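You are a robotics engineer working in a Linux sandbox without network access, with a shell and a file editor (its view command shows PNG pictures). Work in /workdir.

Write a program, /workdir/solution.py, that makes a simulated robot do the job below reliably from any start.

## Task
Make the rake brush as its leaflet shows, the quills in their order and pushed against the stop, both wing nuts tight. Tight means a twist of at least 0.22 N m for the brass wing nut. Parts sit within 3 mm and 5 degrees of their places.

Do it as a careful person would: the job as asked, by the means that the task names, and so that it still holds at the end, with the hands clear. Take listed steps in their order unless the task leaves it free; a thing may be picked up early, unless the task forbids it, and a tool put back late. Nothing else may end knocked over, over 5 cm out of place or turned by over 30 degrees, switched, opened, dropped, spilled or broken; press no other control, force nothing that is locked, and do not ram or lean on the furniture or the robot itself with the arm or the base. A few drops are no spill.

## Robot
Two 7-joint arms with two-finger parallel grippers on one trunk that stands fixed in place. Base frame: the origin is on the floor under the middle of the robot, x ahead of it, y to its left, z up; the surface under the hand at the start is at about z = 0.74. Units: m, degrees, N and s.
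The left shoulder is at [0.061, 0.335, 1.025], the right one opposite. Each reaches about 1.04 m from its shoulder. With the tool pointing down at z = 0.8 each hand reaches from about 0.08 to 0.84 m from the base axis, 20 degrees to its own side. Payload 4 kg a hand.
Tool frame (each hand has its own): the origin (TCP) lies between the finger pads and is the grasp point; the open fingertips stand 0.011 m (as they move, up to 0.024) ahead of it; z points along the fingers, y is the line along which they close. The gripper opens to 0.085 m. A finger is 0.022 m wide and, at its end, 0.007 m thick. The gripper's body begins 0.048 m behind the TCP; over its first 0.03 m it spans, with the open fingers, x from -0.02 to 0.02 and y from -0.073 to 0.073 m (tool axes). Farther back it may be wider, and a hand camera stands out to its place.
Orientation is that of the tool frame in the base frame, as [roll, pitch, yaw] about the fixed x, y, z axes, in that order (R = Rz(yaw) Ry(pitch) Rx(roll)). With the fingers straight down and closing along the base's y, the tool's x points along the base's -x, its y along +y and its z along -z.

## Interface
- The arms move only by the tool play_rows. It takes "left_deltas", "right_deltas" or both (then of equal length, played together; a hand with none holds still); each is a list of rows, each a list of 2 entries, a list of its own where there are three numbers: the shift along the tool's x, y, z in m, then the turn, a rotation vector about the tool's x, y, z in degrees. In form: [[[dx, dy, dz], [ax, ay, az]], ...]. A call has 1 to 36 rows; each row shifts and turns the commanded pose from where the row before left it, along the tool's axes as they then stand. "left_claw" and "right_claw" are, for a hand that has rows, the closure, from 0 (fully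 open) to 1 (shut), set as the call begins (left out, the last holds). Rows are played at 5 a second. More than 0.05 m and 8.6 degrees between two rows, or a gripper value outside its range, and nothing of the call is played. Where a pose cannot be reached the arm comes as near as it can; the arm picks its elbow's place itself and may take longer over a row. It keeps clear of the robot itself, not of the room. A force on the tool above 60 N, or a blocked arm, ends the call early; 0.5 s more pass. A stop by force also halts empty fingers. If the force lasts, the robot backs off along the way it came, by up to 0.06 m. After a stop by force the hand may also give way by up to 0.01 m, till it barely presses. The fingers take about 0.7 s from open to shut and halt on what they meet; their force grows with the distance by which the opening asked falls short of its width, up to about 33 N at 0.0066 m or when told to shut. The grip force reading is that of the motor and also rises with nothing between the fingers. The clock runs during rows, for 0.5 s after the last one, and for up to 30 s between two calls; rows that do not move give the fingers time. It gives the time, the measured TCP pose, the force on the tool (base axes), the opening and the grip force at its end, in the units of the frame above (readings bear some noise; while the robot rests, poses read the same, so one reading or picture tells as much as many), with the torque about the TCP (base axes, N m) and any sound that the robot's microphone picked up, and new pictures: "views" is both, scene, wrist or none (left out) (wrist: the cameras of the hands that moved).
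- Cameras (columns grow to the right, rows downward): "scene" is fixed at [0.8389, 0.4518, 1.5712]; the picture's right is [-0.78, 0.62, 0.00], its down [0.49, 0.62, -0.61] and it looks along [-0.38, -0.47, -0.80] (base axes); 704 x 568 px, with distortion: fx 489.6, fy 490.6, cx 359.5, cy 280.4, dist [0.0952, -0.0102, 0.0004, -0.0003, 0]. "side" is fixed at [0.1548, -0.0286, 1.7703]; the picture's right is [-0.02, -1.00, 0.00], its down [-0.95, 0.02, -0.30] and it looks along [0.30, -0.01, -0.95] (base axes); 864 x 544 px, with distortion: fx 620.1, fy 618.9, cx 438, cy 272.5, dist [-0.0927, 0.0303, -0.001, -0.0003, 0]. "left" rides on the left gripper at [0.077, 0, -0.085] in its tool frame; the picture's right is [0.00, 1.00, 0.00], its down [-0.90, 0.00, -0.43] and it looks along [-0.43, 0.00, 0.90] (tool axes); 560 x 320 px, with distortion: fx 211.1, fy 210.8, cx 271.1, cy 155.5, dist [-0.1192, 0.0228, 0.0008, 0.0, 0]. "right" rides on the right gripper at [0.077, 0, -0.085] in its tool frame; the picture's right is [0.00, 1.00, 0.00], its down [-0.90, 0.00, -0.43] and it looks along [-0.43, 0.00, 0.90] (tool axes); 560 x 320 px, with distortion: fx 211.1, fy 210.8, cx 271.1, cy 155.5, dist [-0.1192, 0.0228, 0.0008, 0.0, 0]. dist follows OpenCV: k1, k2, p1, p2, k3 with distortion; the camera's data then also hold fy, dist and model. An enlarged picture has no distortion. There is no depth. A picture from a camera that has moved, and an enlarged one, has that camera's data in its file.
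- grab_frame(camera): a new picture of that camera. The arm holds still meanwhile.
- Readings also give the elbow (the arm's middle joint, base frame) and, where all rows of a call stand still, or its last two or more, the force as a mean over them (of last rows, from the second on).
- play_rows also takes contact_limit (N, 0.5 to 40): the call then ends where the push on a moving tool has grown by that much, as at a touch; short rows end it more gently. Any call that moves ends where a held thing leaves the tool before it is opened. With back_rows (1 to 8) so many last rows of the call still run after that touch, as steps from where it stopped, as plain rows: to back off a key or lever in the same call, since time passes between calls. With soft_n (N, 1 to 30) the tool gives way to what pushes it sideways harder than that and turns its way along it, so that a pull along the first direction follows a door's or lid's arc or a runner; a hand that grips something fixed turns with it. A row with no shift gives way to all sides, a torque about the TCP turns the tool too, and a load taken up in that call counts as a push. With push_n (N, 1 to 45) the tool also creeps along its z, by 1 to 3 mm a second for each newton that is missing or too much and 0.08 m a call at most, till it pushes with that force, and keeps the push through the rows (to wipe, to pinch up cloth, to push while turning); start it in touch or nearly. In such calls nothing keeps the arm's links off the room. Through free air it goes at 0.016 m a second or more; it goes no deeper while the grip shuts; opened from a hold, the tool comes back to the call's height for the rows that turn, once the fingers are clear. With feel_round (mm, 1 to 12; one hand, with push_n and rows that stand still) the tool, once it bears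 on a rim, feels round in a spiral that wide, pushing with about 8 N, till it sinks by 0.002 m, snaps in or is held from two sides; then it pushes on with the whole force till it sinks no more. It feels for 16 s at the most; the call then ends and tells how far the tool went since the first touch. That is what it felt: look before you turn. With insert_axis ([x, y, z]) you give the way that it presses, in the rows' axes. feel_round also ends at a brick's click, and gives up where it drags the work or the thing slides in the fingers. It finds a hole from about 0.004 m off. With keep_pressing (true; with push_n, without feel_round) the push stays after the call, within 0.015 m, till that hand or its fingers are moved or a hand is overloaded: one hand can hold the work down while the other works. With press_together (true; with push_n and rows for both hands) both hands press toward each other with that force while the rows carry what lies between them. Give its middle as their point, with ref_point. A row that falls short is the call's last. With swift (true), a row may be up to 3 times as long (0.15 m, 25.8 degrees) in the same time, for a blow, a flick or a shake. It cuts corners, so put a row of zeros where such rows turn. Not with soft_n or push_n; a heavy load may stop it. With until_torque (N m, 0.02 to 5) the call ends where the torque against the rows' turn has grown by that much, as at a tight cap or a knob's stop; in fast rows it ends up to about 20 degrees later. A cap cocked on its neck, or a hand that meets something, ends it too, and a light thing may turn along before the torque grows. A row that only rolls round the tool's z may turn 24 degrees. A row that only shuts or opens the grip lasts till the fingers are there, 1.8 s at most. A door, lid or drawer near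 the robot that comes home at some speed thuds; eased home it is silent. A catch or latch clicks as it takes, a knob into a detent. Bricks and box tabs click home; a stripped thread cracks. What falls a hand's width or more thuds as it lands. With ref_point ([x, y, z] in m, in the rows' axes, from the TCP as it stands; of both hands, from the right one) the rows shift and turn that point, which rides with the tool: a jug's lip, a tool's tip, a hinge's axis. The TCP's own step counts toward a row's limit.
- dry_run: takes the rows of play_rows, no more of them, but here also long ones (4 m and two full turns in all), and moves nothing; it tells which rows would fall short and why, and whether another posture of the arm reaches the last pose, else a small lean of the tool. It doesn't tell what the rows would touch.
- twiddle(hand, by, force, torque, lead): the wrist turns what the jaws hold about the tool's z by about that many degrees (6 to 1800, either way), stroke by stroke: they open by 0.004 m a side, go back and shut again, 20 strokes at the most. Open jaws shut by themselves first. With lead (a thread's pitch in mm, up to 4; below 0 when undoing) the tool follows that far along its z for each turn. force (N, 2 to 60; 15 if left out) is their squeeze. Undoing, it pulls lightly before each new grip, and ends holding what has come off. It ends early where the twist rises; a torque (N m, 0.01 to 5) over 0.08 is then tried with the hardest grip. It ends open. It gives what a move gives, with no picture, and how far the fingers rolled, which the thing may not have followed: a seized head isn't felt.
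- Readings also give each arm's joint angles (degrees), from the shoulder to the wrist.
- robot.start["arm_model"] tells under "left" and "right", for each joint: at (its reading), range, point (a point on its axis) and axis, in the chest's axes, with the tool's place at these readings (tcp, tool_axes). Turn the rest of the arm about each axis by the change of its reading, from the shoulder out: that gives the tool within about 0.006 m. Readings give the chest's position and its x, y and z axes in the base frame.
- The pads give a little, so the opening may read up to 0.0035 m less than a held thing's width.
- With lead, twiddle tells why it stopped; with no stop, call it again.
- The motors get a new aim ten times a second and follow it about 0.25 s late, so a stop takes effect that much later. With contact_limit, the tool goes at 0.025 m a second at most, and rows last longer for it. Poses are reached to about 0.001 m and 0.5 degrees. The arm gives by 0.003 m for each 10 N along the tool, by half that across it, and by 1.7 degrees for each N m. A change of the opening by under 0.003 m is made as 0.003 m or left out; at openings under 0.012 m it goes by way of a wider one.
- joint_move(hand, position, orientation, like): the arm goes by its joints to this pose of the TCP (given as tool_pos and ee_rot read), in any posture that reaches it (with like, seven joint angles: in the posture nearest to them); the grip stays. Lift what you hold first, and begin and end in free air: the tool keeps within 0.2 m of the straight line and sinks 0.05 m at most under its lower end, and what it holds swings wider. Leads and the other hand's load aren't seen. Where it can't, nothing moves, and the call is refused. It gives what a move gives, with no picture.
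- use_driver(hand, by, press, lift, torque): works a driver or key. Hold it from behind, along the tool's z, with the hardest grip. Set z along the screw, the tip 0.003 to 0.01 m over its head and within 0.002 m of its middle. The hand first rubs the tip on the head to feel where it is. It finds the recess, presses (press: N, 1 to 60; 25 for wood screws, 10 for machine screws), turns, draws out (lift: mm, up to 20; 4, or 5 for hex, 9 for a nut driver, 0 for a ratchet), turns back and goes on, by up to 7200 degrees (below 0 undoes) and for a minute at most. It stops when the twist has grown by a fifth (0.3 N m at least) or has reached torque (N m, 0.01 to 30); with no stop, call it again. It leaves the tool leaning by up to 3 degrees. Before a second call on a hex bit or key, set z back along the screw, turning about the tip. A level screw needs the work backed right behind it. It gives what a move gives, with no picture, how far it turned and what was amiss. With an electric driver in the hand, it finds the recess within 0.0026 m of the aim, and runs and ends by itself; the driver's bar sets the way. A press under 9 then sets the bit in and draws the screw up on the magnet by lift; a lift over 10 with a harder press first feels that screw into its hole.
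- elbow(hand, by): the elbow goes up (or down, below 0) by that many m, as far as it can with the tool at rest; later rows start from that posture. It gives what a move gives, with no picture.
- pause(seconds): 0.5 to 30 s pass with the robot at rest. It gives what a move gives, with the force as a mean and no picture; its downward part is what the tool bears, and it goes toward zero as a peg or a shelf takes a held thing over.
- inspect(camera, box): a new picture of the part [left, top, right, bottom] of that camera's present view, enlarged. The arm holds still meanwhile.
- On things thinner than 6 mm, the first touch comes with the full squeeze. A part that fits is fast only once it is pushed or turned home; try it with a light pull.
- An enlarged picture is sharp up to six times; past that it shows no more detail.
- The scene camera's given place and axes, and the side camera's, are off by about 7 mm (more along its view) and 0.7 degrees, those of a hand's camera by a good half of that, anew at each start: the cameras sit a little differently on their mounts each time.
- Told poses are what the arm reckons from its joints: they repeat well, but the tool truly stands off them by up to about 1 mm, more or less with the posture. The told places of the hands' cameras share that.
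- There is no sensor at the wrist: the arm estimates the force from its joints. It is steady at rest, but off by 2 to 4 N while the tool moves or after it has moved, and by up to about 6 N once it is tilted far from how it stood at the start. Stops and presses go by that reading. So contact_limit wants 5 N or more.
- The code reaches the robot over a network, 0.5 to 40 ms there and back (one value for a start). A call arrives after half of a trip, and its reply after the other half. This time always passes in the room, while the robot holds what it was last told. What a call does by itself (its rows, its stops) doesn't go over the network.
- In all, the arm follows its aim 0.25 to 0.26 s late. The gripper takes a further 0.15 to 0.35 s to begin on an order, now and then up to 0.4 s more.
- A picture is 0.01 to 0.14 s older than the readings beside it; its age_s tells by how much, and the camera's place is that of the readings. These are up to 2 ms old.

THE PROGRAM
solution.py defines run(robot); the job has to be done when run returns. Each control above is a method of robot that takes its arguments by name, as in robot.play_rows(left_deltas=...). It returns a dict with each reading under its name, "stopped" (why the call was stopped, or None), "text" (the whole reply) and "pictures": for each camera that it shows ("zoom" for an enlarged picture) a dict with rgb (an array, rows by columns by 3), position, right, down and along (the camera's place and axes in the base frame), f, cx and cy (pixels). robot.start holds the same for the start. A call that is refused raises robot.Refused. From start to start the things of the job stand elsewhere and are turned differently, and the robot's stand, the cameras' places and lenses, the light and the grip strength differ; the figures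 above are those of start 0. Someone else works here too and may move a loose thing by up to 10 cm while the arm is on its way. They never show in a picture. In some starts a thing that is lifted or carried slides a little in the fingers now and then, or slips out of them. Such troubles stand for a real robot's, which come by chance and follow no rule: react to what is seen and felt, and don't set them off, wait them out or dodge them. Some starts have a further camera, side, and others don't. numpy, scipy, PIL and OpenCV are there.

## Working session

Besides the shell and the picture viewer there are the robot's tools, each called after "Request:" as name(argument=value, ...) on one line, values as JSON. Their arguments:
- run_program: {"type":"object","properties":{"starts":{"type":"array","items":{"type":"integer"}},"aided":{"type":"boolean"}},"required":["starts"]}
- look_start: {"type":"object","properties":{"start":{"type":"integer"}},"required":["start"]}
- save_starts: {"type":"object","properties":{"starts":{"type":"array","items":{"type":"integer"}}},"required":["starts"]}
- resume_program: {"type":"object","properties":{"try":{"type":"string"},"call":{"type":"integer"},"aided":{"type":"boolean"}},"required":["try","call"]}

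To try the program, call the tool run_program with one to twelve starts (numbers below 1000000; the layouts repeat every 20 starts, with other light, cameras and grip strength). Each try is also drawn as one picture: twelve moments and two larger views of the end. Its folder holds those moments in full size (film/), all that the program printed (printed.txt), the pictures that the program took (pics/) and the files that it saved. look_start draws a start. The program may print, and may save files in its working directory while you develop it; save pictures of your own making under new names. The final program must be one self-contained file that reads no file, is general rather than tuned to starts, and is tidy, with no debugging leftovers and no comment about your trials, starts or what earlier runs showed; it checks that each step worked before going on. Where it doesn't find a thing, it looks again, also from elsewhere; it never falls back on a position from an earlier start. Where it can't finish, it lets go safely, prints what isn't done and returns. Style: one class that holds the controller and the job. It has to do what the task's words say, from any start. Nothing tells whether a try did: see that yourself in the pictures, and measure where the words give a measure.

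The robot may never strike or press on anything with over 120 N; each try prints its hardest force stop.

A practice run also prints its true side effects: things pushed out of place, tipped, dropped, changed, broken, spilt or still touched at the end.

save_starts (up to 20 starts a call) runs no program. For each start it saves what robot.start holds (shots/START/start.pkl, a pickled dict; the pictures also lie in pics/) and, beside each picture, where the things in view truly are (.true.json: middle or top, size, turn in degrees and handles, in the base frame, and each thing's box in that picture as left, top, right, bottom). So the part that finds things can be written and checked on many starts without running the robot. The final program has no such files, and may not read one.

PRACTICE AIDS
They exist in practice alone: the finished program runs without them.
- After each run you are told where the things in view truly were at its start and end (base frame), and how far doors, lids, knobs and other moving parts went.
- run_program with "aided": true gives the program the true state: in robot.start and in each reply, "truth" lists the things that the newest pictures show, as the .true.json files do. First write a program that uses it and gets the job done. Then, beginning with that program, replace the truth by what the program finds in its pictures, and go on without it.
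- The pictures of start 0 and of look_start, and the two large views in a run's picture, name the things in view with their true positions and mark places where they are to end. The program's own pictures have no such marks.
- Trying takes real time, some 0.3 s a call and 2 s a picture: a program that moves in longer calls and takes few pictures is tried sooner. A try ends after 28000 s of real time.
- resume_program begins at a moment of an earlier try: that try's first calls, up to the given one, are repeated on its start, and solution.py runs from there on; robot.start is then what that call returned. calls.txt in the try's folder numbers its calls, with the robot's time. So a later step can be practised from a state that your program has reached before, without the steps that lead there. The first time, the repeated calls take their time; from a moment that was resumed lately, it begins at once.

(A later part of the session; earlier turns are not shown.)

Request:
run_program(starts=[4,8,24,28,12,13,14,16,17,18,1,3], aided=true)

```text
start 4: the program ran to its end; ended at 413 s after 193 calls; force stops 0; side effects: none; picture: runs/027_start4/film.png
truly, at the start (base frame, m): rake brush paddle middle [0.483, -0.037, 0.764], turned -101.0 degrees; pine needle quill middle [0.427, -0.256, 0.752], turned -4.0 degrees; flax quill middle [0.579, -0.266, 0.752], turned -4.0 degrees; iris leaf quill middle [0.351, -0.251, 0.752], turned -4.0 degrees; coconut fibre quill middle [0.541, -0.263, 0.752], turned -4.0 degrees; iris leaf quill middle [0.465, -0.259, 0.752], turned -4.0 degrees; flax quill middle [0.391, -0.254, 0.752], turned 176.0 degrees; pine needle quill middle [0.504, -0.261, 0.752], turned 176.0 degrees; cork strip middle [0.529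, 0.167, 0.755], turned 0.0 degrees; red clamp bar middle [0.496, 0.296, 0.746], turned -42.0 degrees; brass wing nut middle [0.352, 0.13, 0.747], turned 39.0 degrees; brass wing nut middle [0.426, -0.144, 0.749], turned -36.0 degrees; bar rest middle [0.529, 0.195, 0.746], turned -90.0 degrees; quill rest middle [0.467, -0.232, 0.745], turned -94.0 degrees; rake brush leaflet middle [0.781, 0.047, 0.873], turned -96.0 degrees; purple paint pan middle [0.557, -0.498, 0.748], turned -90.0 degrees
truly, at the end (base frame, m): rake brush paddle middle [0.483, -0.037, 0.764], turned -101.0 degrees; pine needle quill middle [0.427, -0.256, 0.752], turned -4.0 degrees; flax quill middle [0.579, -0.266, 0.752], turned -4.0 degrees; iris leaf quill middle [0.351, -0.251, 0.752], turned -4.0 degrees; coconut fibre quill middle [0.541, -0.263, 0.752], turned -4.0 degrees; iris leaf quill middle [0.465, -0.259, 0.752], turned -4.0 degrees; flax quill middle [0.391, -0.254, 0.752], turned 176.0 degrees; pine needle quill middle [0.504, -0.261, 0.752], turned 176.0 degrees; cork strip middle [0.531, 0.177, 0.755], turned -4.0 degrees; red clamp bar middle [0.496, 0.296, 0.746], turned -42.0 degrees; brass wing nut middle [0.495, 0.148, 0.747], turned -131.0 degrees; brass wing nut middle [0.479, -0.189, 0.749], turned 146.0 degrees; purple paint pan middle [0.557, -0.498, 0.748], turned -90.0 degrees; brown paint pan middle [0.557, -0.558, 0.748], turned -90.0 degrees; red paint pan middle [0.557, -0.618, 0.748], turned -90.0 degrees; black paint pan middle [0.619, -0.498, 0.748], turned -90.0 degrees
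Setback 5 the wing nut is not to be seen
Setback 5 the wing nut is not where it was
Setback 5 the wing nut is not where it was
Setback 5 the wing nut is not where it was
Not done: laying the pine quill; laying the flax quill; laying the iris quill; laying the coconut quill; laying the iris quill; laying the flax quill; laying the pine quill; laying the cork strip; laying the red clamp bar; tightening the left wing nut; tightening the right wing nut

start 8: the program ran to its end; ended at 850 s after 394 calls; force stops 0; side effects: none; picture: runs/027_start8/film.png
truly, at the start (base frame, m): rake brush paddle middle [0.518, 0.03, 0.764], turned -94.0 degrees; pine needle quill middle [0.382, -0.249, 0.752], turned 0.0 degrees; flax quill middle [0.534, -0.249, 0.752], turned 0.0 degrees; iris leaf quill middle [0.306, -0.25, 0.752], turned 0.0 degrees; coconut fibre quill middle [0.496, -0.249, 0.752], turned 0.0 degrees; iris leaf quill middle [0.42, -0.249, 0.752], turned 0.0 degrees; flax quill middle [0.346, -0.25, 0.752], turned -180.0 degrees; pine needle quill middle [0.46, -0.249, 0.752], turned -180.0 degrees; cork strip middle [0.423, 0.215, 0.755], turned -5.0 degrees; red clamp bar middle [0.573, 0.355, 0.746], turned -5.0 degrees; brass wing nut middle [0.358, 0.051, 0.749], turned -94.0 degrees; brass wing nut middle [0.304, 0.026, 0.749], turned -71.0 degrees; bar rest middle [0.425, 0.243, 0.746], turned -95.0 degrees; quill rest middle [0.421, -0.223, 0.745], turned -90.0 degrees; rake brush leaflet middle [0.77, 0.095, 0.873], turned -82.0 degrees; purple paint pan middle [0.507, -0.448, 0.748], turned -90.0 degrees
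truly, at the end (base frame, m): rake brush paddle middle [0.49, -0.009, 0.764], turned -82.0 degrees; pine needle quill middle [0.382, -0.249, 0.752], turned 0.0 degrees; flax quill middle [0.534, -0.249, 0.752], turned 0.0 degrees; iris leaf quill middle [0.306, -0.25, 0.752], turned 0.0 degrees; coconut fibre quill middle [0.497, -0.251, 0.752], turned -1.0 degrees; iris leaf quill middle [0.42, -0.249, 0.752], turned 0.0 degrees; flax quill middle [0.346, -0.25, 0.752], turned -180.0 degrees; pine needle quill middle [0.46, -0.249, 0.752], turned -180.0 degrees; cork strip middle [0.423, 0.215, 0.755], turned -5.0 degrees; red clamp bar middle [0.573, 0.355, 0.746], turned -5.0 degrees; brass wing nut middle [0.465, 0.1, 0.747], turned 64.0 degrees; brass wing nut middle [0.522, -0.157, 0.747], turned 58.0 degrees; brown paint pan middle [0.507, -0.508, 0.748], turned -90.0 degrees; purple paint pan middle [0.507, -0.448, 0.748], turned -90.0 degrees; red paint pan middle [0.507, -0.568, 0.748], turned -90.0 degrees; yellow paint pan middle [0.569, -0.508, 0.748], turned -90.0 degrees
Setback 1 the lying wing nut is not well between the fingers
Setback 2 stopped in row 29 (left hand): the held thing left the tool; the commanded pose is now the measured one
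Setback 2 the lying wing nut is not well between the fingers
Setback 3 the lying wing nut is not well between the fingers
Setback 3 the lying wing nut is not well between the fingers
Setback 3 the lying wing nut is not well between the fingers
Setback 6 the lying wing nut is not well between the fingers
Setback 6 the lying wing nut is not well between the fingers
Setback 6 the lying wing nut is not well between the fingers
Setback 7 the lying wing nut is not well between the fingers
Not done: laying the pine quill; laying the flax quill; laying the iris quill; laying the coconut quill; laying the iris quill; laying the flax quill; laying the pine quill; laying the cork strip; laying the red clamp bar; tightening the left wing nut; tightening the right wing nut

start 24: the program ran to its end; ended at 800 s after 384 calls; force stops 0; side effects: none; picture: runs/027_start24/film.png
truly, at the start (base frame, m): rake brush paddle middle [0.483, -0.037, 0.764], turned -101.0 degrees; pine needle quill middle [0.427, -0.256, 0.752], turned -4.0 degrees; flax quill middle [0.579, -0.266, 0.752], turned -4.0 degrees; iris leaf quill middle [0.351, -0.251, 0.752], turned -4.0 degrees; coconut fibre quill middle [0.541, -0.263, 0.752], turned -4.0 degrees; iris leaf quill middle [0.465, -0.259, 0.752], turned -4.0 degrees; flax quill middle [0.391, -0.254, 0.752], turned 176.0 degrees; pine needle quill middle [0.504, -0.261, 0.752], turned 176.0 degrees; cork strip middle [0.529, 0.167, 0.755], turned 0.0 degrees; red clamp bar middle [0.496, 0.296, 0.746], turned -42.0 degrees; brass wing nut middle [0.352, 0.13, 0.747], turned 39.0 degrees; brass wing nut middle [0.426, -0.144, 0.749], turned -36.0 degrees; quill rest middle [0.467, -0.232, 0.745], turned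 -94.0 degrees; bar rest middle [0.529, 0.195, 0.746], turned -90.0 degrees; rake brush leaflet middle [0.781, 0.047, 0.873], turned -96.0 degrees; purple paint pan middle [0.557, -0.498, 0.748], turned -90.0 degrees
truly, at the end (base frame, m): rake brush paddle middle [0.471, -0.034, 0.764], turned -101.0 degrees; pine needle quill middle [0.551, -0.128, 0.756], turned 79.0 degrees; flax quill middle [0.576, -0.001, 0.756], turned 79.0 degrees; iris leaf quill middle [0.561, -0.077, 0.756], turned 79.0 degrees; coconut fibre quill middle [0.566, -0.052, 0.756], turned 79.0 degrees; iris leaf quill middle [0.571, -0.026, 0.756], turned 79.0 degrees; flax quill middle [0.556, -0.103, 0.756], turned 80.0 degrees; pine needle quill middle [0.581, 0.024, 0.756], turned -102.0 degrees; cork strip middle [0.534, -0.046, 0.765], turned -101.0 degrees; red clamp bar middle [0.534, -0.046, 0.774], turned -101.0 degrees; brass wing nut middle [0.554, 0.052, 0.794], turned 118.0 degrees; brass wing nut middle [0.396, -0.051, 0.749], turned -45.0 degrees; purple paint pan middle [0.557, -0.498, 0.748], turned -90.0 degrees; brown paint pan middle [0.557, -0.558, 0.748], turned -90.0 degrees; red paint pan middle [0.557, -0.618, 0.748], turned -90.0 degrees; black paint pan middle [0.619, -0.498, 0.748], turned -90.0 degrees
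Setback: the wing nut is not where it was
Setback: stopped in row 6 (right hand): the force on the tool changed by as much as was asked; the commanded pose now lies on the row's line, as far along as the tool got
Setback: stopped in row 6 (left hand): the force on the tool changed by as much as was asked; the commanded pose now lies on the row's line, as far along as the tool got
Setback: stopped in row 5 (left hand): the force on the tool changed by as much as was asked; the commanded pose now lies on the row's line, as far along as the tool got
Setback: stopped in row 6 (right hand): the force on the tool changed by as much as was asked; the commanded pose now lies on the row's line, as far along as the tool got
Setback: stopped in row 6 (right hand): the force on the tool changed by as much as was asked; the commanded pose now lies on the row's line, as far along as the tool got
Setback: stopped in row 6 (left hand): the force on the tool changed by as much as was asked; the commanded pose now lies on the row's line, as far along as the tool got
Setback: stopped in row 5 (left hand): the force on the tool changed by as much as was asked; the commanded pose now lies on the row's line, as far along as the tool got
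Not done: tightening the left wing nut; tightening the right wing nut

start 28: the program ran to its end; ended at 651 s after 336 calls; force stops 0; side effects: none; picture: runs/027_start28/film.png
truly, at the start (base frame, m): rake brush paddle middle [0.518, 0.03, 0.764], turned -94.0 degrees; pine needle quill middle [0.382, -0.25, 0.752], turned 0.0 degrees; flax quill middle [0.534, -0.249, 0.752], turned 0.0 degrees; iris leaf quill middle [0.306, -0.25, 0.752], turned 0.0 degrees; coconut fibre quill middle [0.496, -0.249, 0.752], turned 0.0 degrees; iris leaf quill middle [0.42, -0.25, 0.752], turned 0.0 degrees; flax quill middle [0.345, -0.25, 0.752], turned -180.0 degrees; pine needle quill middle [0.459, -0.249, 0.752], turned -180.0 degrees; cork strip middle [0.423, 0.215, 0.755], turned -5.0 degrees; red clamp bar middle [0.573, 0.354, 0.746], turned -5.0 degrees; brass wing nut middle [0.358, 0.051, 0.749], turned -94.0 degrees; brass wing nut middle [0.304, 0.026, 0.749], turned -71.0 degrees; quill rest middle [0.421, -0.223, 0.745], turned -90.0 degrees; bar rest middle [0.425, 0.242, 0.746], turned -95.0 degrees; purple paint pan middle [0.507, -0.448, 0.748], turned -90.0 degrees; black paint pan middle [0.569, -0.448, 0.748], turned -90.0 degrees
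truly, at the end (base frame, m): rake brush paddle middle [0.483, 0.012, 0.764], turned -86.0 degrees; pine needle quill middle [0.585, -0.06, 0.756], turned -86.0 degrees; flax quill middle [0.576, 0.069, 0.757], turned -83.0 degrees; iris leaf quill middle [0.582, -0.007, 0.756], turned -86.0 degrees; coconut fibre quill middle [0.58, 0.019, 0.756], turned -87.0 degrees; iris leaf quill middle [0.578, 0.044, 0.756], turned -87.0 degrees; flax quill middle [0.583, -0.033, 0.756], turned -86.0 degrees; pine needle quill middle [0.574, 0.092, 0.762], turned -74.0 degrees; cork strip middle [0.544, 0.016, 0.778], turned -88.0 degrees; red clamp bar middle [0.542, 0.017, 0.786], turned -89.0 degrees; brass wing nut middle [0.503, 0.145, 0.747], turned 79.0 degrees; brass wing nut middle [0.502, 0.131, 0.749], turned 33.0 degrees; brown paint pan middle [0.507, -0.508, 0.748], turned -90.0 degrees; purple paint pan middle [0.507, -0.448, 0.748], turned -90.0 degrees; red paint pan middle [0.507, -0.568, 0.748], turned -90.0 degrees; yellow paint pan middle [0.569, -0.508, 0.748], turned -90.0 degrees
Setback: the wing nut has not stayed on its stud
Setback: the wing nut is not where it was
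Setback: the wing nut has not stayed on its stud
Setback: the cork strip is not to be seen
Setback: the cork strip is not to be seen
Setback: the cork strip is not to be seen
Setback: the cork strip is not to be seen
Setback: the cork strip is not to be seen
Not done: laying the cork strip; laying the red clamp bar; tightening the left wing nut; tightening the right wing nut

start 12: the program ran to its end; ended at 790 s after 390 calls; force stops 0; side effects: none; picture: runs/027_start12/film.png
truly, at the start (base frame, m): rake brush paddle middle [0.494, -0.062, 0.764], turned -93.0 degrees; pine needle quill middle [0.426, -0.314, 0.752], turned -2.0 degrees; flax quill middle [0.578, -0.321, 0.752], turned -2.0 degrees; iris leaf quill middle [0.35, -0.311, 0.752], turned -2.0 degrees; coconut fibre quill middle [0.54, -0.319, 0.752], turned -2.0 degrees; iris leaf quill middle [0.464, -0.316, 0.752], turned -2.0 degrees; flax quill middle [0.389, -0.313, 0.752], turned 178.0 degrees; pine needle quill middle [0.503, -0.318, 0.752], turned 178.0 degrees; cork strip middle [0.522, 0.097, 0.755], turned 0.0 degrees; red clamp bar middle [0.666, 0.215, 0.746], turned 172.0 degrees; brass wing nut middle [0.349, -0.057, 0.747], turned -26.0 degrees; brass wing nut middle [0.402, -0.218, 0.747], turned -158.0 degrees; bar rest middle [0.522, 0.125, 0.746], turned -90.0 degrees; purple paint pan middle [0.557, -0.548, 0.748], turned -90.0 degrees; black paint pan middle [0.619, -0.548, 0.748], turned -90.0 degrees; quill rest middle [0.466, -0.289, 0.745], turned -92.0 degrees
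truly, at the end (base frame, m): rake brush paddle middle [0.489, -0.059, 0.764], turned -97.0 degrees; pine needle quill middle [0.576, -0.149, 0.756], turned 83.0 degrees; flax quill middle [0.591, -0.02, 0.756], turned 83.0 degrees; iris leaf quill middle [0.581, -0.097, 0.756], turned 83.0 degrees; coconut fibre quill middle [0.584, -0.072, 0.756], turned 83.0 degrees; iris leaf quill middle [0.588, -0.046, 0.756], turned 83.0 degrees; flax quill middle [0.578, -0.123, 0.756], turned -97.0 degrees; pine needle quill middle [0.594, 0.006, 0.756], turned -97.0 degrees; cork strip middle [0.552, -0.067, 0.765], turned -97.0 degrees; red clamp bar middle [0.552, -0.067, 0.774], turned 83.0 degrees; brass wing nut middle [0.565, 0.032, 0.788], turned 121.0 degrees; brass wing nut middle [0.541, -0.166, 0.789], turned -97.0 degrees; purple paint pan middle [0.557, -0.548, 0.748], turned -90.0 degrees; red t-shirt middle [0.539, 0.621, 0.756], its own corners (two of the hem, then the upper outer ends) [[0.467, 0.572, 0.742], [0.643, 0.505, 0.752], [0.623, 0.608, 0.749], [0.561, 0.731, 0.741]], the middle of its top edge [0.624, 0.579, 0.746], 36% lying open; brown paint pan middle [0.557, -0.608, 0.748], turned -90.0 degrees; quill rest middle [0.46, -0.289, 0.745], turned -92.0 degrees
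The rake brush is made.

start 13: the program ran to its end; ended at 873 s after 429 calls; force stops 0; side effects: none; picture: runs/027_start13/film.png
truly, at the start (base frame, m): rake brush paddle middle [0.456, -0.024, 0.764], turned -88.0 degrees; pine needle quill middle [0.378, -0.26, 0.752], turned -1.0 degrees; flax quill middle [0.529, -0.263, 0.752], turned -1.0 degrees; iris leaf quill middle [0.302, -0.258, 0.752], turned -1.0 degrees; coconut fibre quill middle [0.491, -0.262, 0.752], turned -1.0 degrees; iris leaf quill middle [0.415, -0.261, 0.752], turned -1.0 degrees; flax quill middle [0.341, -0.259, 0.752], turned 179.0 degrees; pine needle quill middle [0.455, -0.261, 0.752], turned 179.0 degrees; cork strip middle [0.427, 0.157, 0.755], turned 8.0 degrees; red clamp bar middle [0.436, 0.305, 0.746], turned 6.0 degrees; brass wing nut middle [0.315, 0.059, 0.747], turned 136.0 degrees; brass wing nut middle [0.289, -0.126, 0.747], turned 88.0 degrees; bar rest middle [0.423, 0.185, 0.746], turned -82.0 degrees; quill rest middle [0.417, -0.234, 0.745], turned -91.0 degrees; rake brush leaflet middle [0.748, -0.081, 0.873], turned -90.0 degrees; purple paint pan middle [0.507, -0.498, 0.748], turned -90.0 degrees
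truly, at the end (base frame, m): rake brush paddle middle [0.446, -0.019, 0.764], turned -89.0 degrees; pine needle quill middle [0.544, -0.096, 0.756], turned -89.0 degrees; flax quill middle [0.542, 0.033, 0.756], turned -90.0 degrees; iris leaf quill middle [0.543, -0.045, 0.756], turned 91.0 degrees; coconut fibre quill middle [0.543, -0.019, 0.756], turned -89.0 degrees; iris leaf quill middle [0.543, 0.007, 0.756], turned -89.0 degrees; flax quill middle [0.543, -0.07, 0.756], turned -89.0 degrees; pine needle quill middle [0.542, 0.059, 0.756], turned -89.0 degrees; cork strip middle [0.51, -0.019, 0.765], turned -89.0 degrees; red clamp bar middle [0.51, -0.02, 0.774], turned -90.0 degrees; brass wing nut middle [0.51, 0.081, 0.788], turned 130.0 degrees; brass wing nut middle [0.512, -0.119, 0.789], turned 91.0 degrees; purple paint pan middle [0.507, -0.498, 0.748], turned -90.0 degrees; brown paint pan middle [0.507, -0.558, 0.748], turned -90.0 degrees; black paint pan middle [0.569, -0.498, 0.748], turned -90.0 degrees; red paint pan middle [0.507, -0.618, 0.748], turned -90.0 degrees
Setback: the right hand fell short of its aim
Setback: the right hand fell short of its aim
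The rake brush is made.

start 14: the program ran to its end; ended at 1411 s after 663 calls; force stops 0; side effects: none; picture: runs/027_start14/film.png
truly, at the start (base frame, m): rake brush paddle middle [0.52, 0.02, 0.764], turned -90.0 degrees; pine needle quill middle [0.493, -0.231, 0.752], turned 6.0 degrees; flax quill middle [0.644, -0.216, 0.752], turned 6.0 degrees; iris leaf quill middle [0.418, -0.239, 0.752], turned 6.0 degrees; coconut fibre quill middle [0.607, -0.22, 0.752], turned 6.0 degrees; iris leaf quill middle [0.531, -0.228, 0.752], turned 6.0 degrees; flax quill middle [0.457, -0.235, 0.752], turned -174.0 degrees; pine needle quill middle [0.57, -0.224, 0.752], turned -174.0 degrees; cork strip middle [0.506, 0.186, 0.755], turned 0.0 degrees; red clamp bar middle [0.556, 0.388, 0.746], turned -19.0 degrees; brass wing nut middle [0.513, 0.114, 0.749], turned -73.0 degrees; brass wing nut middle [0.498, -0.122, 0.747], turned -173.0 degrees; quill rest middle [0.529, -0.201, 0.745], turned -84.0 degrees; bar rest middle [0.506, 0.214, 0.746], turned -90.0 degrees; purple paint pan middle [0.607, -0.448, 0.748], turned -90.0 degrees; black paint pan middle [0.669, -0.448, 0.748], turned -90.0 degrees
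truly, at the end (base frame, m): rake brush paddle middle [0.539, 0.056, 0.764], turned -124.0 degrees; pine needle quill middle [0.576, -0.063, 0.756], turned 56.0 degrees; flax quill middle [0.648, 0.045, 0.756], turned 56.0 degrees; iris leaf quill middle [0.605, -0.019, 0.756], turned 56.0 degrees; coconut fibre quill middle [0.619, 0.002, 0.756], turned 56.0 degrees; iris leaf quill middle [0.634, 0.024, 0.756], turned 56.0 degrees; flax quill middle [0.59, -0.041, 0.756], turned 56.0 degrees; pine needle quill middle [0.663, 0.066, 0.756], turned -124.0 degrees; cork strip middle [0.593, 0.021, 0.765], turned -124.0 degrees; red clamp bar middle [0.592, 0.021, 0.774], turned -124.0 degrees; brass wing nut middle [0.648, 0.104, 0.788], turned 85.0 degrees; brass wing nut middle [0.537, -0.063, 0.789], turned -121.0 degrees; brown paint pan middle [0.607, -0.508, 0.748], turned -90.0 degrees; purple paint pan middle [0.607, -0.448, 0.748], turned -90.0 degrees; red paint pan middle [0.607, -0.568, 0.748], turned -90.0 degrees; yellow paint pan middle [0.669, -0.508, 0.748], turned -90.0 degrees
Setback: the wing nut has not gone down
Setback: the wing nut has not gone down
Setback: the wing nut has not gone down
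Setback: the wing nut has not gone down
Setback: the wing nut has not gone down
Setback: the wing nut has not gone down
Setback: the wing nut has not gone down
Setback: the wing nut has not gone down
Not done: tightening the right wing nut

start 16: the program ran to its end; ended at 813 s after 398 calls; force stops 0; side effects: none; picture: runs/027_start16/film.png
truly, at the start (base frame, m): rake brush paddle middle [0.523, -0.051, 0.764], turned -82.0 degrees; pine needle quill middle [0.478, -0.271, 0.752], turned -7.0 degrees; flax quill middle [0.629, -0.29, 0.752], turned -7.0 degrees; iris leaf quill middle [0.403, -0.261, 0.752], turned -7.0 degrees; coconut fibre quill middle [0.591, -0.285, 0.752], turned -7.0 degrees; iris leaf quill middle [0.516, -0.275, 0.752], turned -7.0 degrees; flax quill middle [0.442, -0.266, 0.752], turned 173.0 degrees; pine needle quill middle [0.555, -0.28, 0.752], turned 173.0 degrees; cork strip middle [0.578, 0.144, 0.755], turned 1.0 degrees; red clamp bar middle [0.569, 0.299, 0.746], turned 169.0 degrees; brass wing nut middle [0.406, 0.12, 0.747], turned 85.0 degrees; brass wing nut middle [0.452, -0.118, 0.749], turned -44.0 degrees; quill rest middle [0.52, -0.249, 0.745], turned -97.0 degrees; bar rest middle [0.577, 0.172, 0.746], turned -89.0 degrees; purple paint pan middle [0.607, -0.498, 0.748], turned -90.0 degrees; black paint pan middle [0.669, -0.498, 0.748], turned -90.0 degrees
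truly, at the end (base frame, m): rake brush paddle middle [0.52, -0.049, 0.764], turned -86.0 degrees; pine needle quill middle [0.611, 0.036, 0.756], turned -86.0 degrees; flax quill middle [0.62, -0.094, 0.756], turned 94.0 degrees; iris leaf quill middle [0.618, -0.069, 0.756], turned 94.0 degrees; coconut fibre quill middle [0.616, -0.043, 0.756], turned 94.0 degrees; iris leaf quill middle [0.614, -0.017, 0.756], turned 94.0 degrees; flax quill middle [0.612, 0.009, 0.756], turned -86.0 degrees; pine needle quill middle [0.622, -0.12, 0.756], turned -85.0 degrees; cork strip middle [0.584, -0.044, 0.765], turned -86.0 degrees; red clamp bar middle [0.583, -0.045, 0.774], turned 94.0 degrees; brass wing nut middle [0.577, 0.055, 0.789], turned 127.0 degrees; brass wing nut middle [0.592, -0.144, 0.788], turned -164.0 degrees; purple paint pan middle [0.607, -0.498, 0.748], turned -90.0 degrees; brown paint pan middle [0.607, -0.558, 0.748], turned -90.0 degrees; red paint pan middle [0.607, -0.618, 0.748], turned -90.0 degrees; red t-shirt middle [0.589, 0.672, 0.756], its own corners (two of the hem, then the upper outer ends) [[0.517, 0.622, 0.742], [0.693, 0.555, 0.752], [0.673, 0.658, 0.749], [0.611, 0.781, 0.741]], the middle of its top edge [0.674, 0.629, 0.746], 36% lying open
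Setback: the wing nut has not gone down
The rake brush is made.

start 17: the program ran to its end; ended at 814 s after 405 calls; force stops 0; side effects: none; picture: runs/027_start17/film.png
truly, at the start (base frame, m): rake brush paddle middle [0.568, -0.108, 0.764], turned -3.0 degrees; pine needle quill middle [0.449, -0.397, 0.752], turned 9.0 degrees; flax quill middle [0.599, -0.373, 0.752], turned 9.0 degrees; iris leaf quill middle [0.374, -0.409, 0.752], turned 9.0 degrees; coconut fibre quill middle [0.562, -0.379, 0.752], turned 9.0 degrees; iris leaf quill middle [0.487, -0.391, 0.752], turned 9.0 degrees; flax quill middle [0.413, -0.403, 0.752], turned -171.0 degrees; pine needle quill middle [0.526, -0.385, 0.752], turned -171.0 degrees; cork strip middle [0.522, 0.042, 0.755], turned 0.0 degrees; red clamp bar middle [0.596, 0.206, 0.746], turned 27.0 degrees; brass wing nut middle [0.381, -0.093, 0.747], turned 165.0 degrees; brass wing nut middle [0.352, -0.214, 0.747], turned 2.0 degrees; bar rest middle [0.522, 0.07, 0.746], turned -90.0 degrees; quill rest middle [0.483, -0.365, 0.745], turned -81.0 degrees; purple paint pan middle [0.557, -0.598, 0.748], turned -90.0 degrees
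truly, at the end (base frame, m): rake brush paddle middle [0.451, -0.144, 0.764], turned -76.0 degrees; pine needle quill middle [0.564, -0.196, 0.756], turned 104.0 degrees; flax quill middle [0.533, -0.07, 0.756], turned 104.0 degrees; iris leaf quill middle [0.552, -0.146, 0.756], turned 103.0 degrees; coconut fibre quill middle [0.545, -0.121, 0.756], turned 103.0 degrees; iris leaf quill middle [0.539, -0.096, 0.756], turned 104.0 degrees; flax quill middle [0.558, -0.171, 0.756], turned 104.0 degrees; pine needle quill middle [0.527, -0.045, 0.756], turned -76.0 degrees; cork strip middle [0.514, -0.129, 0.765], turned -76.0 degrees; red clamp bar middle [0.514, -0.129, 0.774], turned -76.0 degrees; brass wing nut middle [0.49, -0.031, 0.788], turned -49.0 degrees; brass wing nut middle [0.538, -0.225, 0.789], turned -77.0 degrees; red t-shirt middle [0.539, 0.571, 0.756], its own corners (two of the hem, then the upper outer ends) [[0.467, 0.522, 0.742], [0.643, 0.455, 0.752], [0.623, 0.558, 0.749], [0.561, 0.681, 0.741]], the middle of its top edge [0.624, 0.529, 0.746], 36% lying open; quill rest middle [0.475, -0.366, 0.745], turned -81.0 degrees; purple paint pan middle [0.557, -0.598, 0.748], turned -90.0 degrees; brown paint pan middle [0.557, -0.658, 0.748], turned -90.0 degrees
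The rake brush is made.

start 18: the program ran to its end; ended at 891 s after 440 calls; force stops 0; side effects: none; picture: runs/027_start18/film.png
truly, at the start (base frame, m): rake brush paddle middle [0.412, -0.07, 0.764], turned -95.0 degrees; pine needle quill middle [0.402, -0.312, 0.752], turned -9.0 degrees; flax quill middle [0.552, -0.335, 0.752], turned -9.0 degrees; iris leaf quill middle [0.327, -0.3, 0.752], turned -9.0 degrees; coconut fibre quill middle [0.515, -0.33, 0.752], turned -9.0 degrees; iris leaf quill middle [0.44, -0.318, 0.752], turned -9.0 degrees; flax quill middle [0.366, -0.306, 0.752], turned 171.0 degrees; pine needle quill middle [0.479, -0.324, 0.752], turned 171.0 degrees; cork strip middle [0.456, 0.111, 0.755], turned 0.0 degrees; red clamp bar middle [0.42, 0.196, 0.746], turned 159.0 degrees; brass wing nut middle [0.25, 0.097, 0.747], turned 173.0 degrees; brass wing nut middle [0.256, -0.03, 0.747], turned -7.0 degrees; bar rest middle [0.456, 0.139, 0.746], turned -90.0 degrees; quill rest middle [0.445, -0.291, 0.745], turned -99.0 degrees; rake brush leaflet middle [0.712, -0.105, 0.873], turned -86.0 degrees; purple paint pan middle [0.457, -0.548, 0.748], turned -90.0 degrees
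truly, at the end (base frame, m): rake brush paddle middle [0.403, -0.065, 0.764], turned -99.0 degrees; pine needle quill middle [0.51, -0.003, 0.756], turned 81.0 degrees; flax quill middle [0.491, -0.131, 0.756], turned -98.0 degrees; iris leaf quill middle [0.495, -0.105, 0.756], turned -99.0 degrees; coconut fibre quill middle [0.499, -0.079, 0.756], turned -99.0 degrees; iris leaf quill middle [0.502, -0.054, 0.756], turned -99.0 degrees; flax quill middle [0.506, -0.028, 0.756], turned 81.0 degrees; pine needle quill middle [0.488, -0.156, 0.756], turned -98.0 degrees; cork strip middle [0.467, -0.075, 0.765], turned -99.0 degrees; red clamp bar middle [0.466, -0.075, 0.774], turned 81.0 degrees; brass wing nut middle [0.452, -0.173, 0.788], turned -173.0 degrees; brass wing nut middle [0.482, 0.024, 0.789], turned 116.0 degrees; purple paint pan middle [0.457, -0.548, 0.748], turned -90.0 degrees; black paint pan middle [0.519, -0.548, 0.748], turned -90.0 degrees; red t-shirt middle [0.439, 0.621, 0.756], its own corners (two of the hem, then the upper outer ends) [[0.367, 0.572, 0.742], [0.543, 0.504, 0.752], [0.523, 0.608, 0.749], [0.461, 0.731, 0.741]], the middle of its top edge [0.524, 0.578, 0.746], 36% lying open; brown paint pan middle [0.457, -0.608, 0.748], turned -90.0 degrees
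Setback: stopped in row 11 (right hand): the held thing left the tool; the commanded pose is now the measured one
Setback: stopped in row 7 (right hand): the held thing left the tool; the commanded pose is now the measured one
The rake brush is made.

start 1: the program ran to its end; ended at 892 s after 442 calls; force stops 0; side effects: none; picture: runs/027_start1/film.png
truly, at the start (base frame, m): rake brush paddle middle [0.417, -0.01, 0.764], turned -92.0 degrees; pine needle quill middle [0.417, -0.248, 0.752], turned 1.0 degrees; flax quill middle [0.569, -0.246, 0.752], turned 1.0 degrees; iris leaf quill middle [0.341, -0.249, 0.752], turned 1.0 degrees; coconut fibre quill middle [0.531, -0.247, 0.752], turned 1.0 degrees; iris leaf quill middle [0.455, -0.247, 0.752], turned 1.0 degrees; flax quill middle [0.381, -0.248, 0.752], turned -179.0 degrees; pine needle quill middle [0.495, -0.247, 0.752], turned -179.0 degrees; cork strip middle [0.474, 0.233, 0.755], turned 2.0 degrees; red clamp bar middle [0.565, 0.037, 0.746], turned -84.0 degrees; brass wing nut middle [0.389, 0.139, 0.747], turned -142.0 degrees; brass wing nut middle [0.276, -0.13, 0.747], turned 53.0 degrees; rake brush leaflet middle [0.771, 0.045, 0.873], turned -77.0 degrees; bar rest middle [0.473, 0.261, 0.746], turned -88.0 degrees; quill rest middle [0.455, -0.221, 0.745], turned -89.0 degrees; purple paint pan middle [0.507, -0.448, 0.748], turned -90.0 degrees
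truly, at the end (base frame, m): rake brush paddle middle [0.359, -0.059, 0.764], turned -80.0 degrees; pine needle quill middle [0.441, 0.034, 0.756], turned 100.0 degrees; flax quill middle [0.464, -0.094, 0.756], turned 100.0 degrees; iris leaf quill middle [0.459, -0.068, 0.756], turned 100.0 degrees; coconut fibre quill middle [0.454, -0.043, 0.756], turned 100.0 degrees; iris leaf quill middle [0.45, -0.018, 0.756], turned 100.0 degrees; flax quill middle [0.446, 0.008, 0.756], turned -80.0 degrees; pine needle quill middle [0.469, -0.119, 0.756], turned 100.0 degrees; cork strip middle [0.422, -0.048, 0.765], turned -80.0 degrees; red clamp bar middle [0.422, -0.048, 0.774], turned -80.0 degrees; brass wing nut middle [0.406, 0.05, 0.788], turned 126.0 degrees; brass wing nut middle [0.44, -0.147, 0.789], turned 98.0 degrees; brown paint pan middle [0.507, -0.508, 0.748], turned -90.0 degrees; purple paint pan middle [0.507, -0.448, 0.748], turned -90.0 degrees; red paint pan middle [0.507, -0.568, 0.748], turned -90.0 degrees; yellow paint pan middle [0.569, -0.508, 0.748], turned -90.0 degrees
Setback: the right hand fell short of its aim
Setback: the right hand fell short of its aim
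The rake brush is made.

start 3: the program ran to its end; ended at 796 s after 403 calls; force stops 0; side effects: none; picture: runs/027_start3/film.png
truly, at the start (base frame, m): rake brush paddle middle [0.439, -0.121, 0.764], turned -91.0 degrees; pine needle quill middle [0.386, -0.38, 0.752], turned -3.0 degrees; flax quill middle [0.538, -0.389, 0.752], turned -3.0 degrees; iris leaf quill middle [0.31, -0.375, 0.752], turned -3.0 degrees; coconut fibre quill middle [0.5, -0.387, 0.752], turned -3.0 degrees; iris leaf quill middle [0.424, -0.382, 0.752], turned -3.0 degrees; flax quill middle [0.35, -0.378, 0.752], turned 177.0 degrees; pine needle quill middle [0.463, -0.385, 0.752], turned 177.0 degrees; cork strip middle [0.459, 0.069, 0.755], turned -9.0 degrees; red clamp bar middle [0.52, 0.164, 0.746], turned 17.0 degrees; brass wing nut middle [0.291, -0.055, 0.747], turned -72.0 degrees; brass wing nut middle [0.294, -0.201, 0.747], turned -40.0 degrees; bar rest middle [0.463, 0.097, 0.746], turned -99.0 degrees; purple paint pan middle [0.507, -0.598, 0.748], turned -90.0 degrees; black paint pan middle [0.569, -0.598, 0.748], turned -90.0 degrees; brown paint pan middle [0.507, -0.658, 0.748], turned -90.0 degrees
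truly, at the end (base frame, m): rake brush paddle middle [0.435, -0.116, 0.764], turned -96.0 degrees; pine needle quill middle [0.523, -0.204, 0.756], turned 84.0 degrees; flax quill middle [0.537, -0.075, 0.756], turned 84.0 degrees; iris leaf quill middle [0.529, -0.152, 0.756], turned 84.0 degrees; coconut fibre quill middle [0.531, -0.127, 0.756], turned 84.0 degrees; iris leaf quill middle [0.534, -0.101, 0.756], turned 84.0 degrees; flax quill middle [0.526, -0.179, 0.756], turned 84.0 degrees; pine needle quill middle [0.54, -0.05, 0.756], turned -96.0 degrees; cork strip middle [0.499, -0.123, 0.765], turned -96.0 degrees; red clamp bar middle [0.499, -0.123, 0.774], turned -96.0 degrees; brass wing nut middle [0.51, -0.024, 0.788], turned 127.0 degrees; brass wing nut middle [0.489, -0.223, 0.789], turned -95.0 degrees; red t-shirt middle [0.489, 0.571, 0.756], its own corners (two of the hem, then the upper outer ends) [[0.417, 0.522, 0.742], [0.593, 0.454, 0.752], [0.573, 0.558, 0.749], [0.511, 0.681, 0.741]], the middle of its top edge [0.574, 0.529, 0.746], 36% lying open; quill rest middle [0.423, -0.356, 0.745], turned -94.0 degrees; purple paint pan middle [0.507, -0.598, 0.748], turned -90.0 degrees; black paint pan middle [0.569, -0.598, 0.748], turned -90.0 degrees
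Setback: the red clamp bar is not where it was
The rake brush is made.
```

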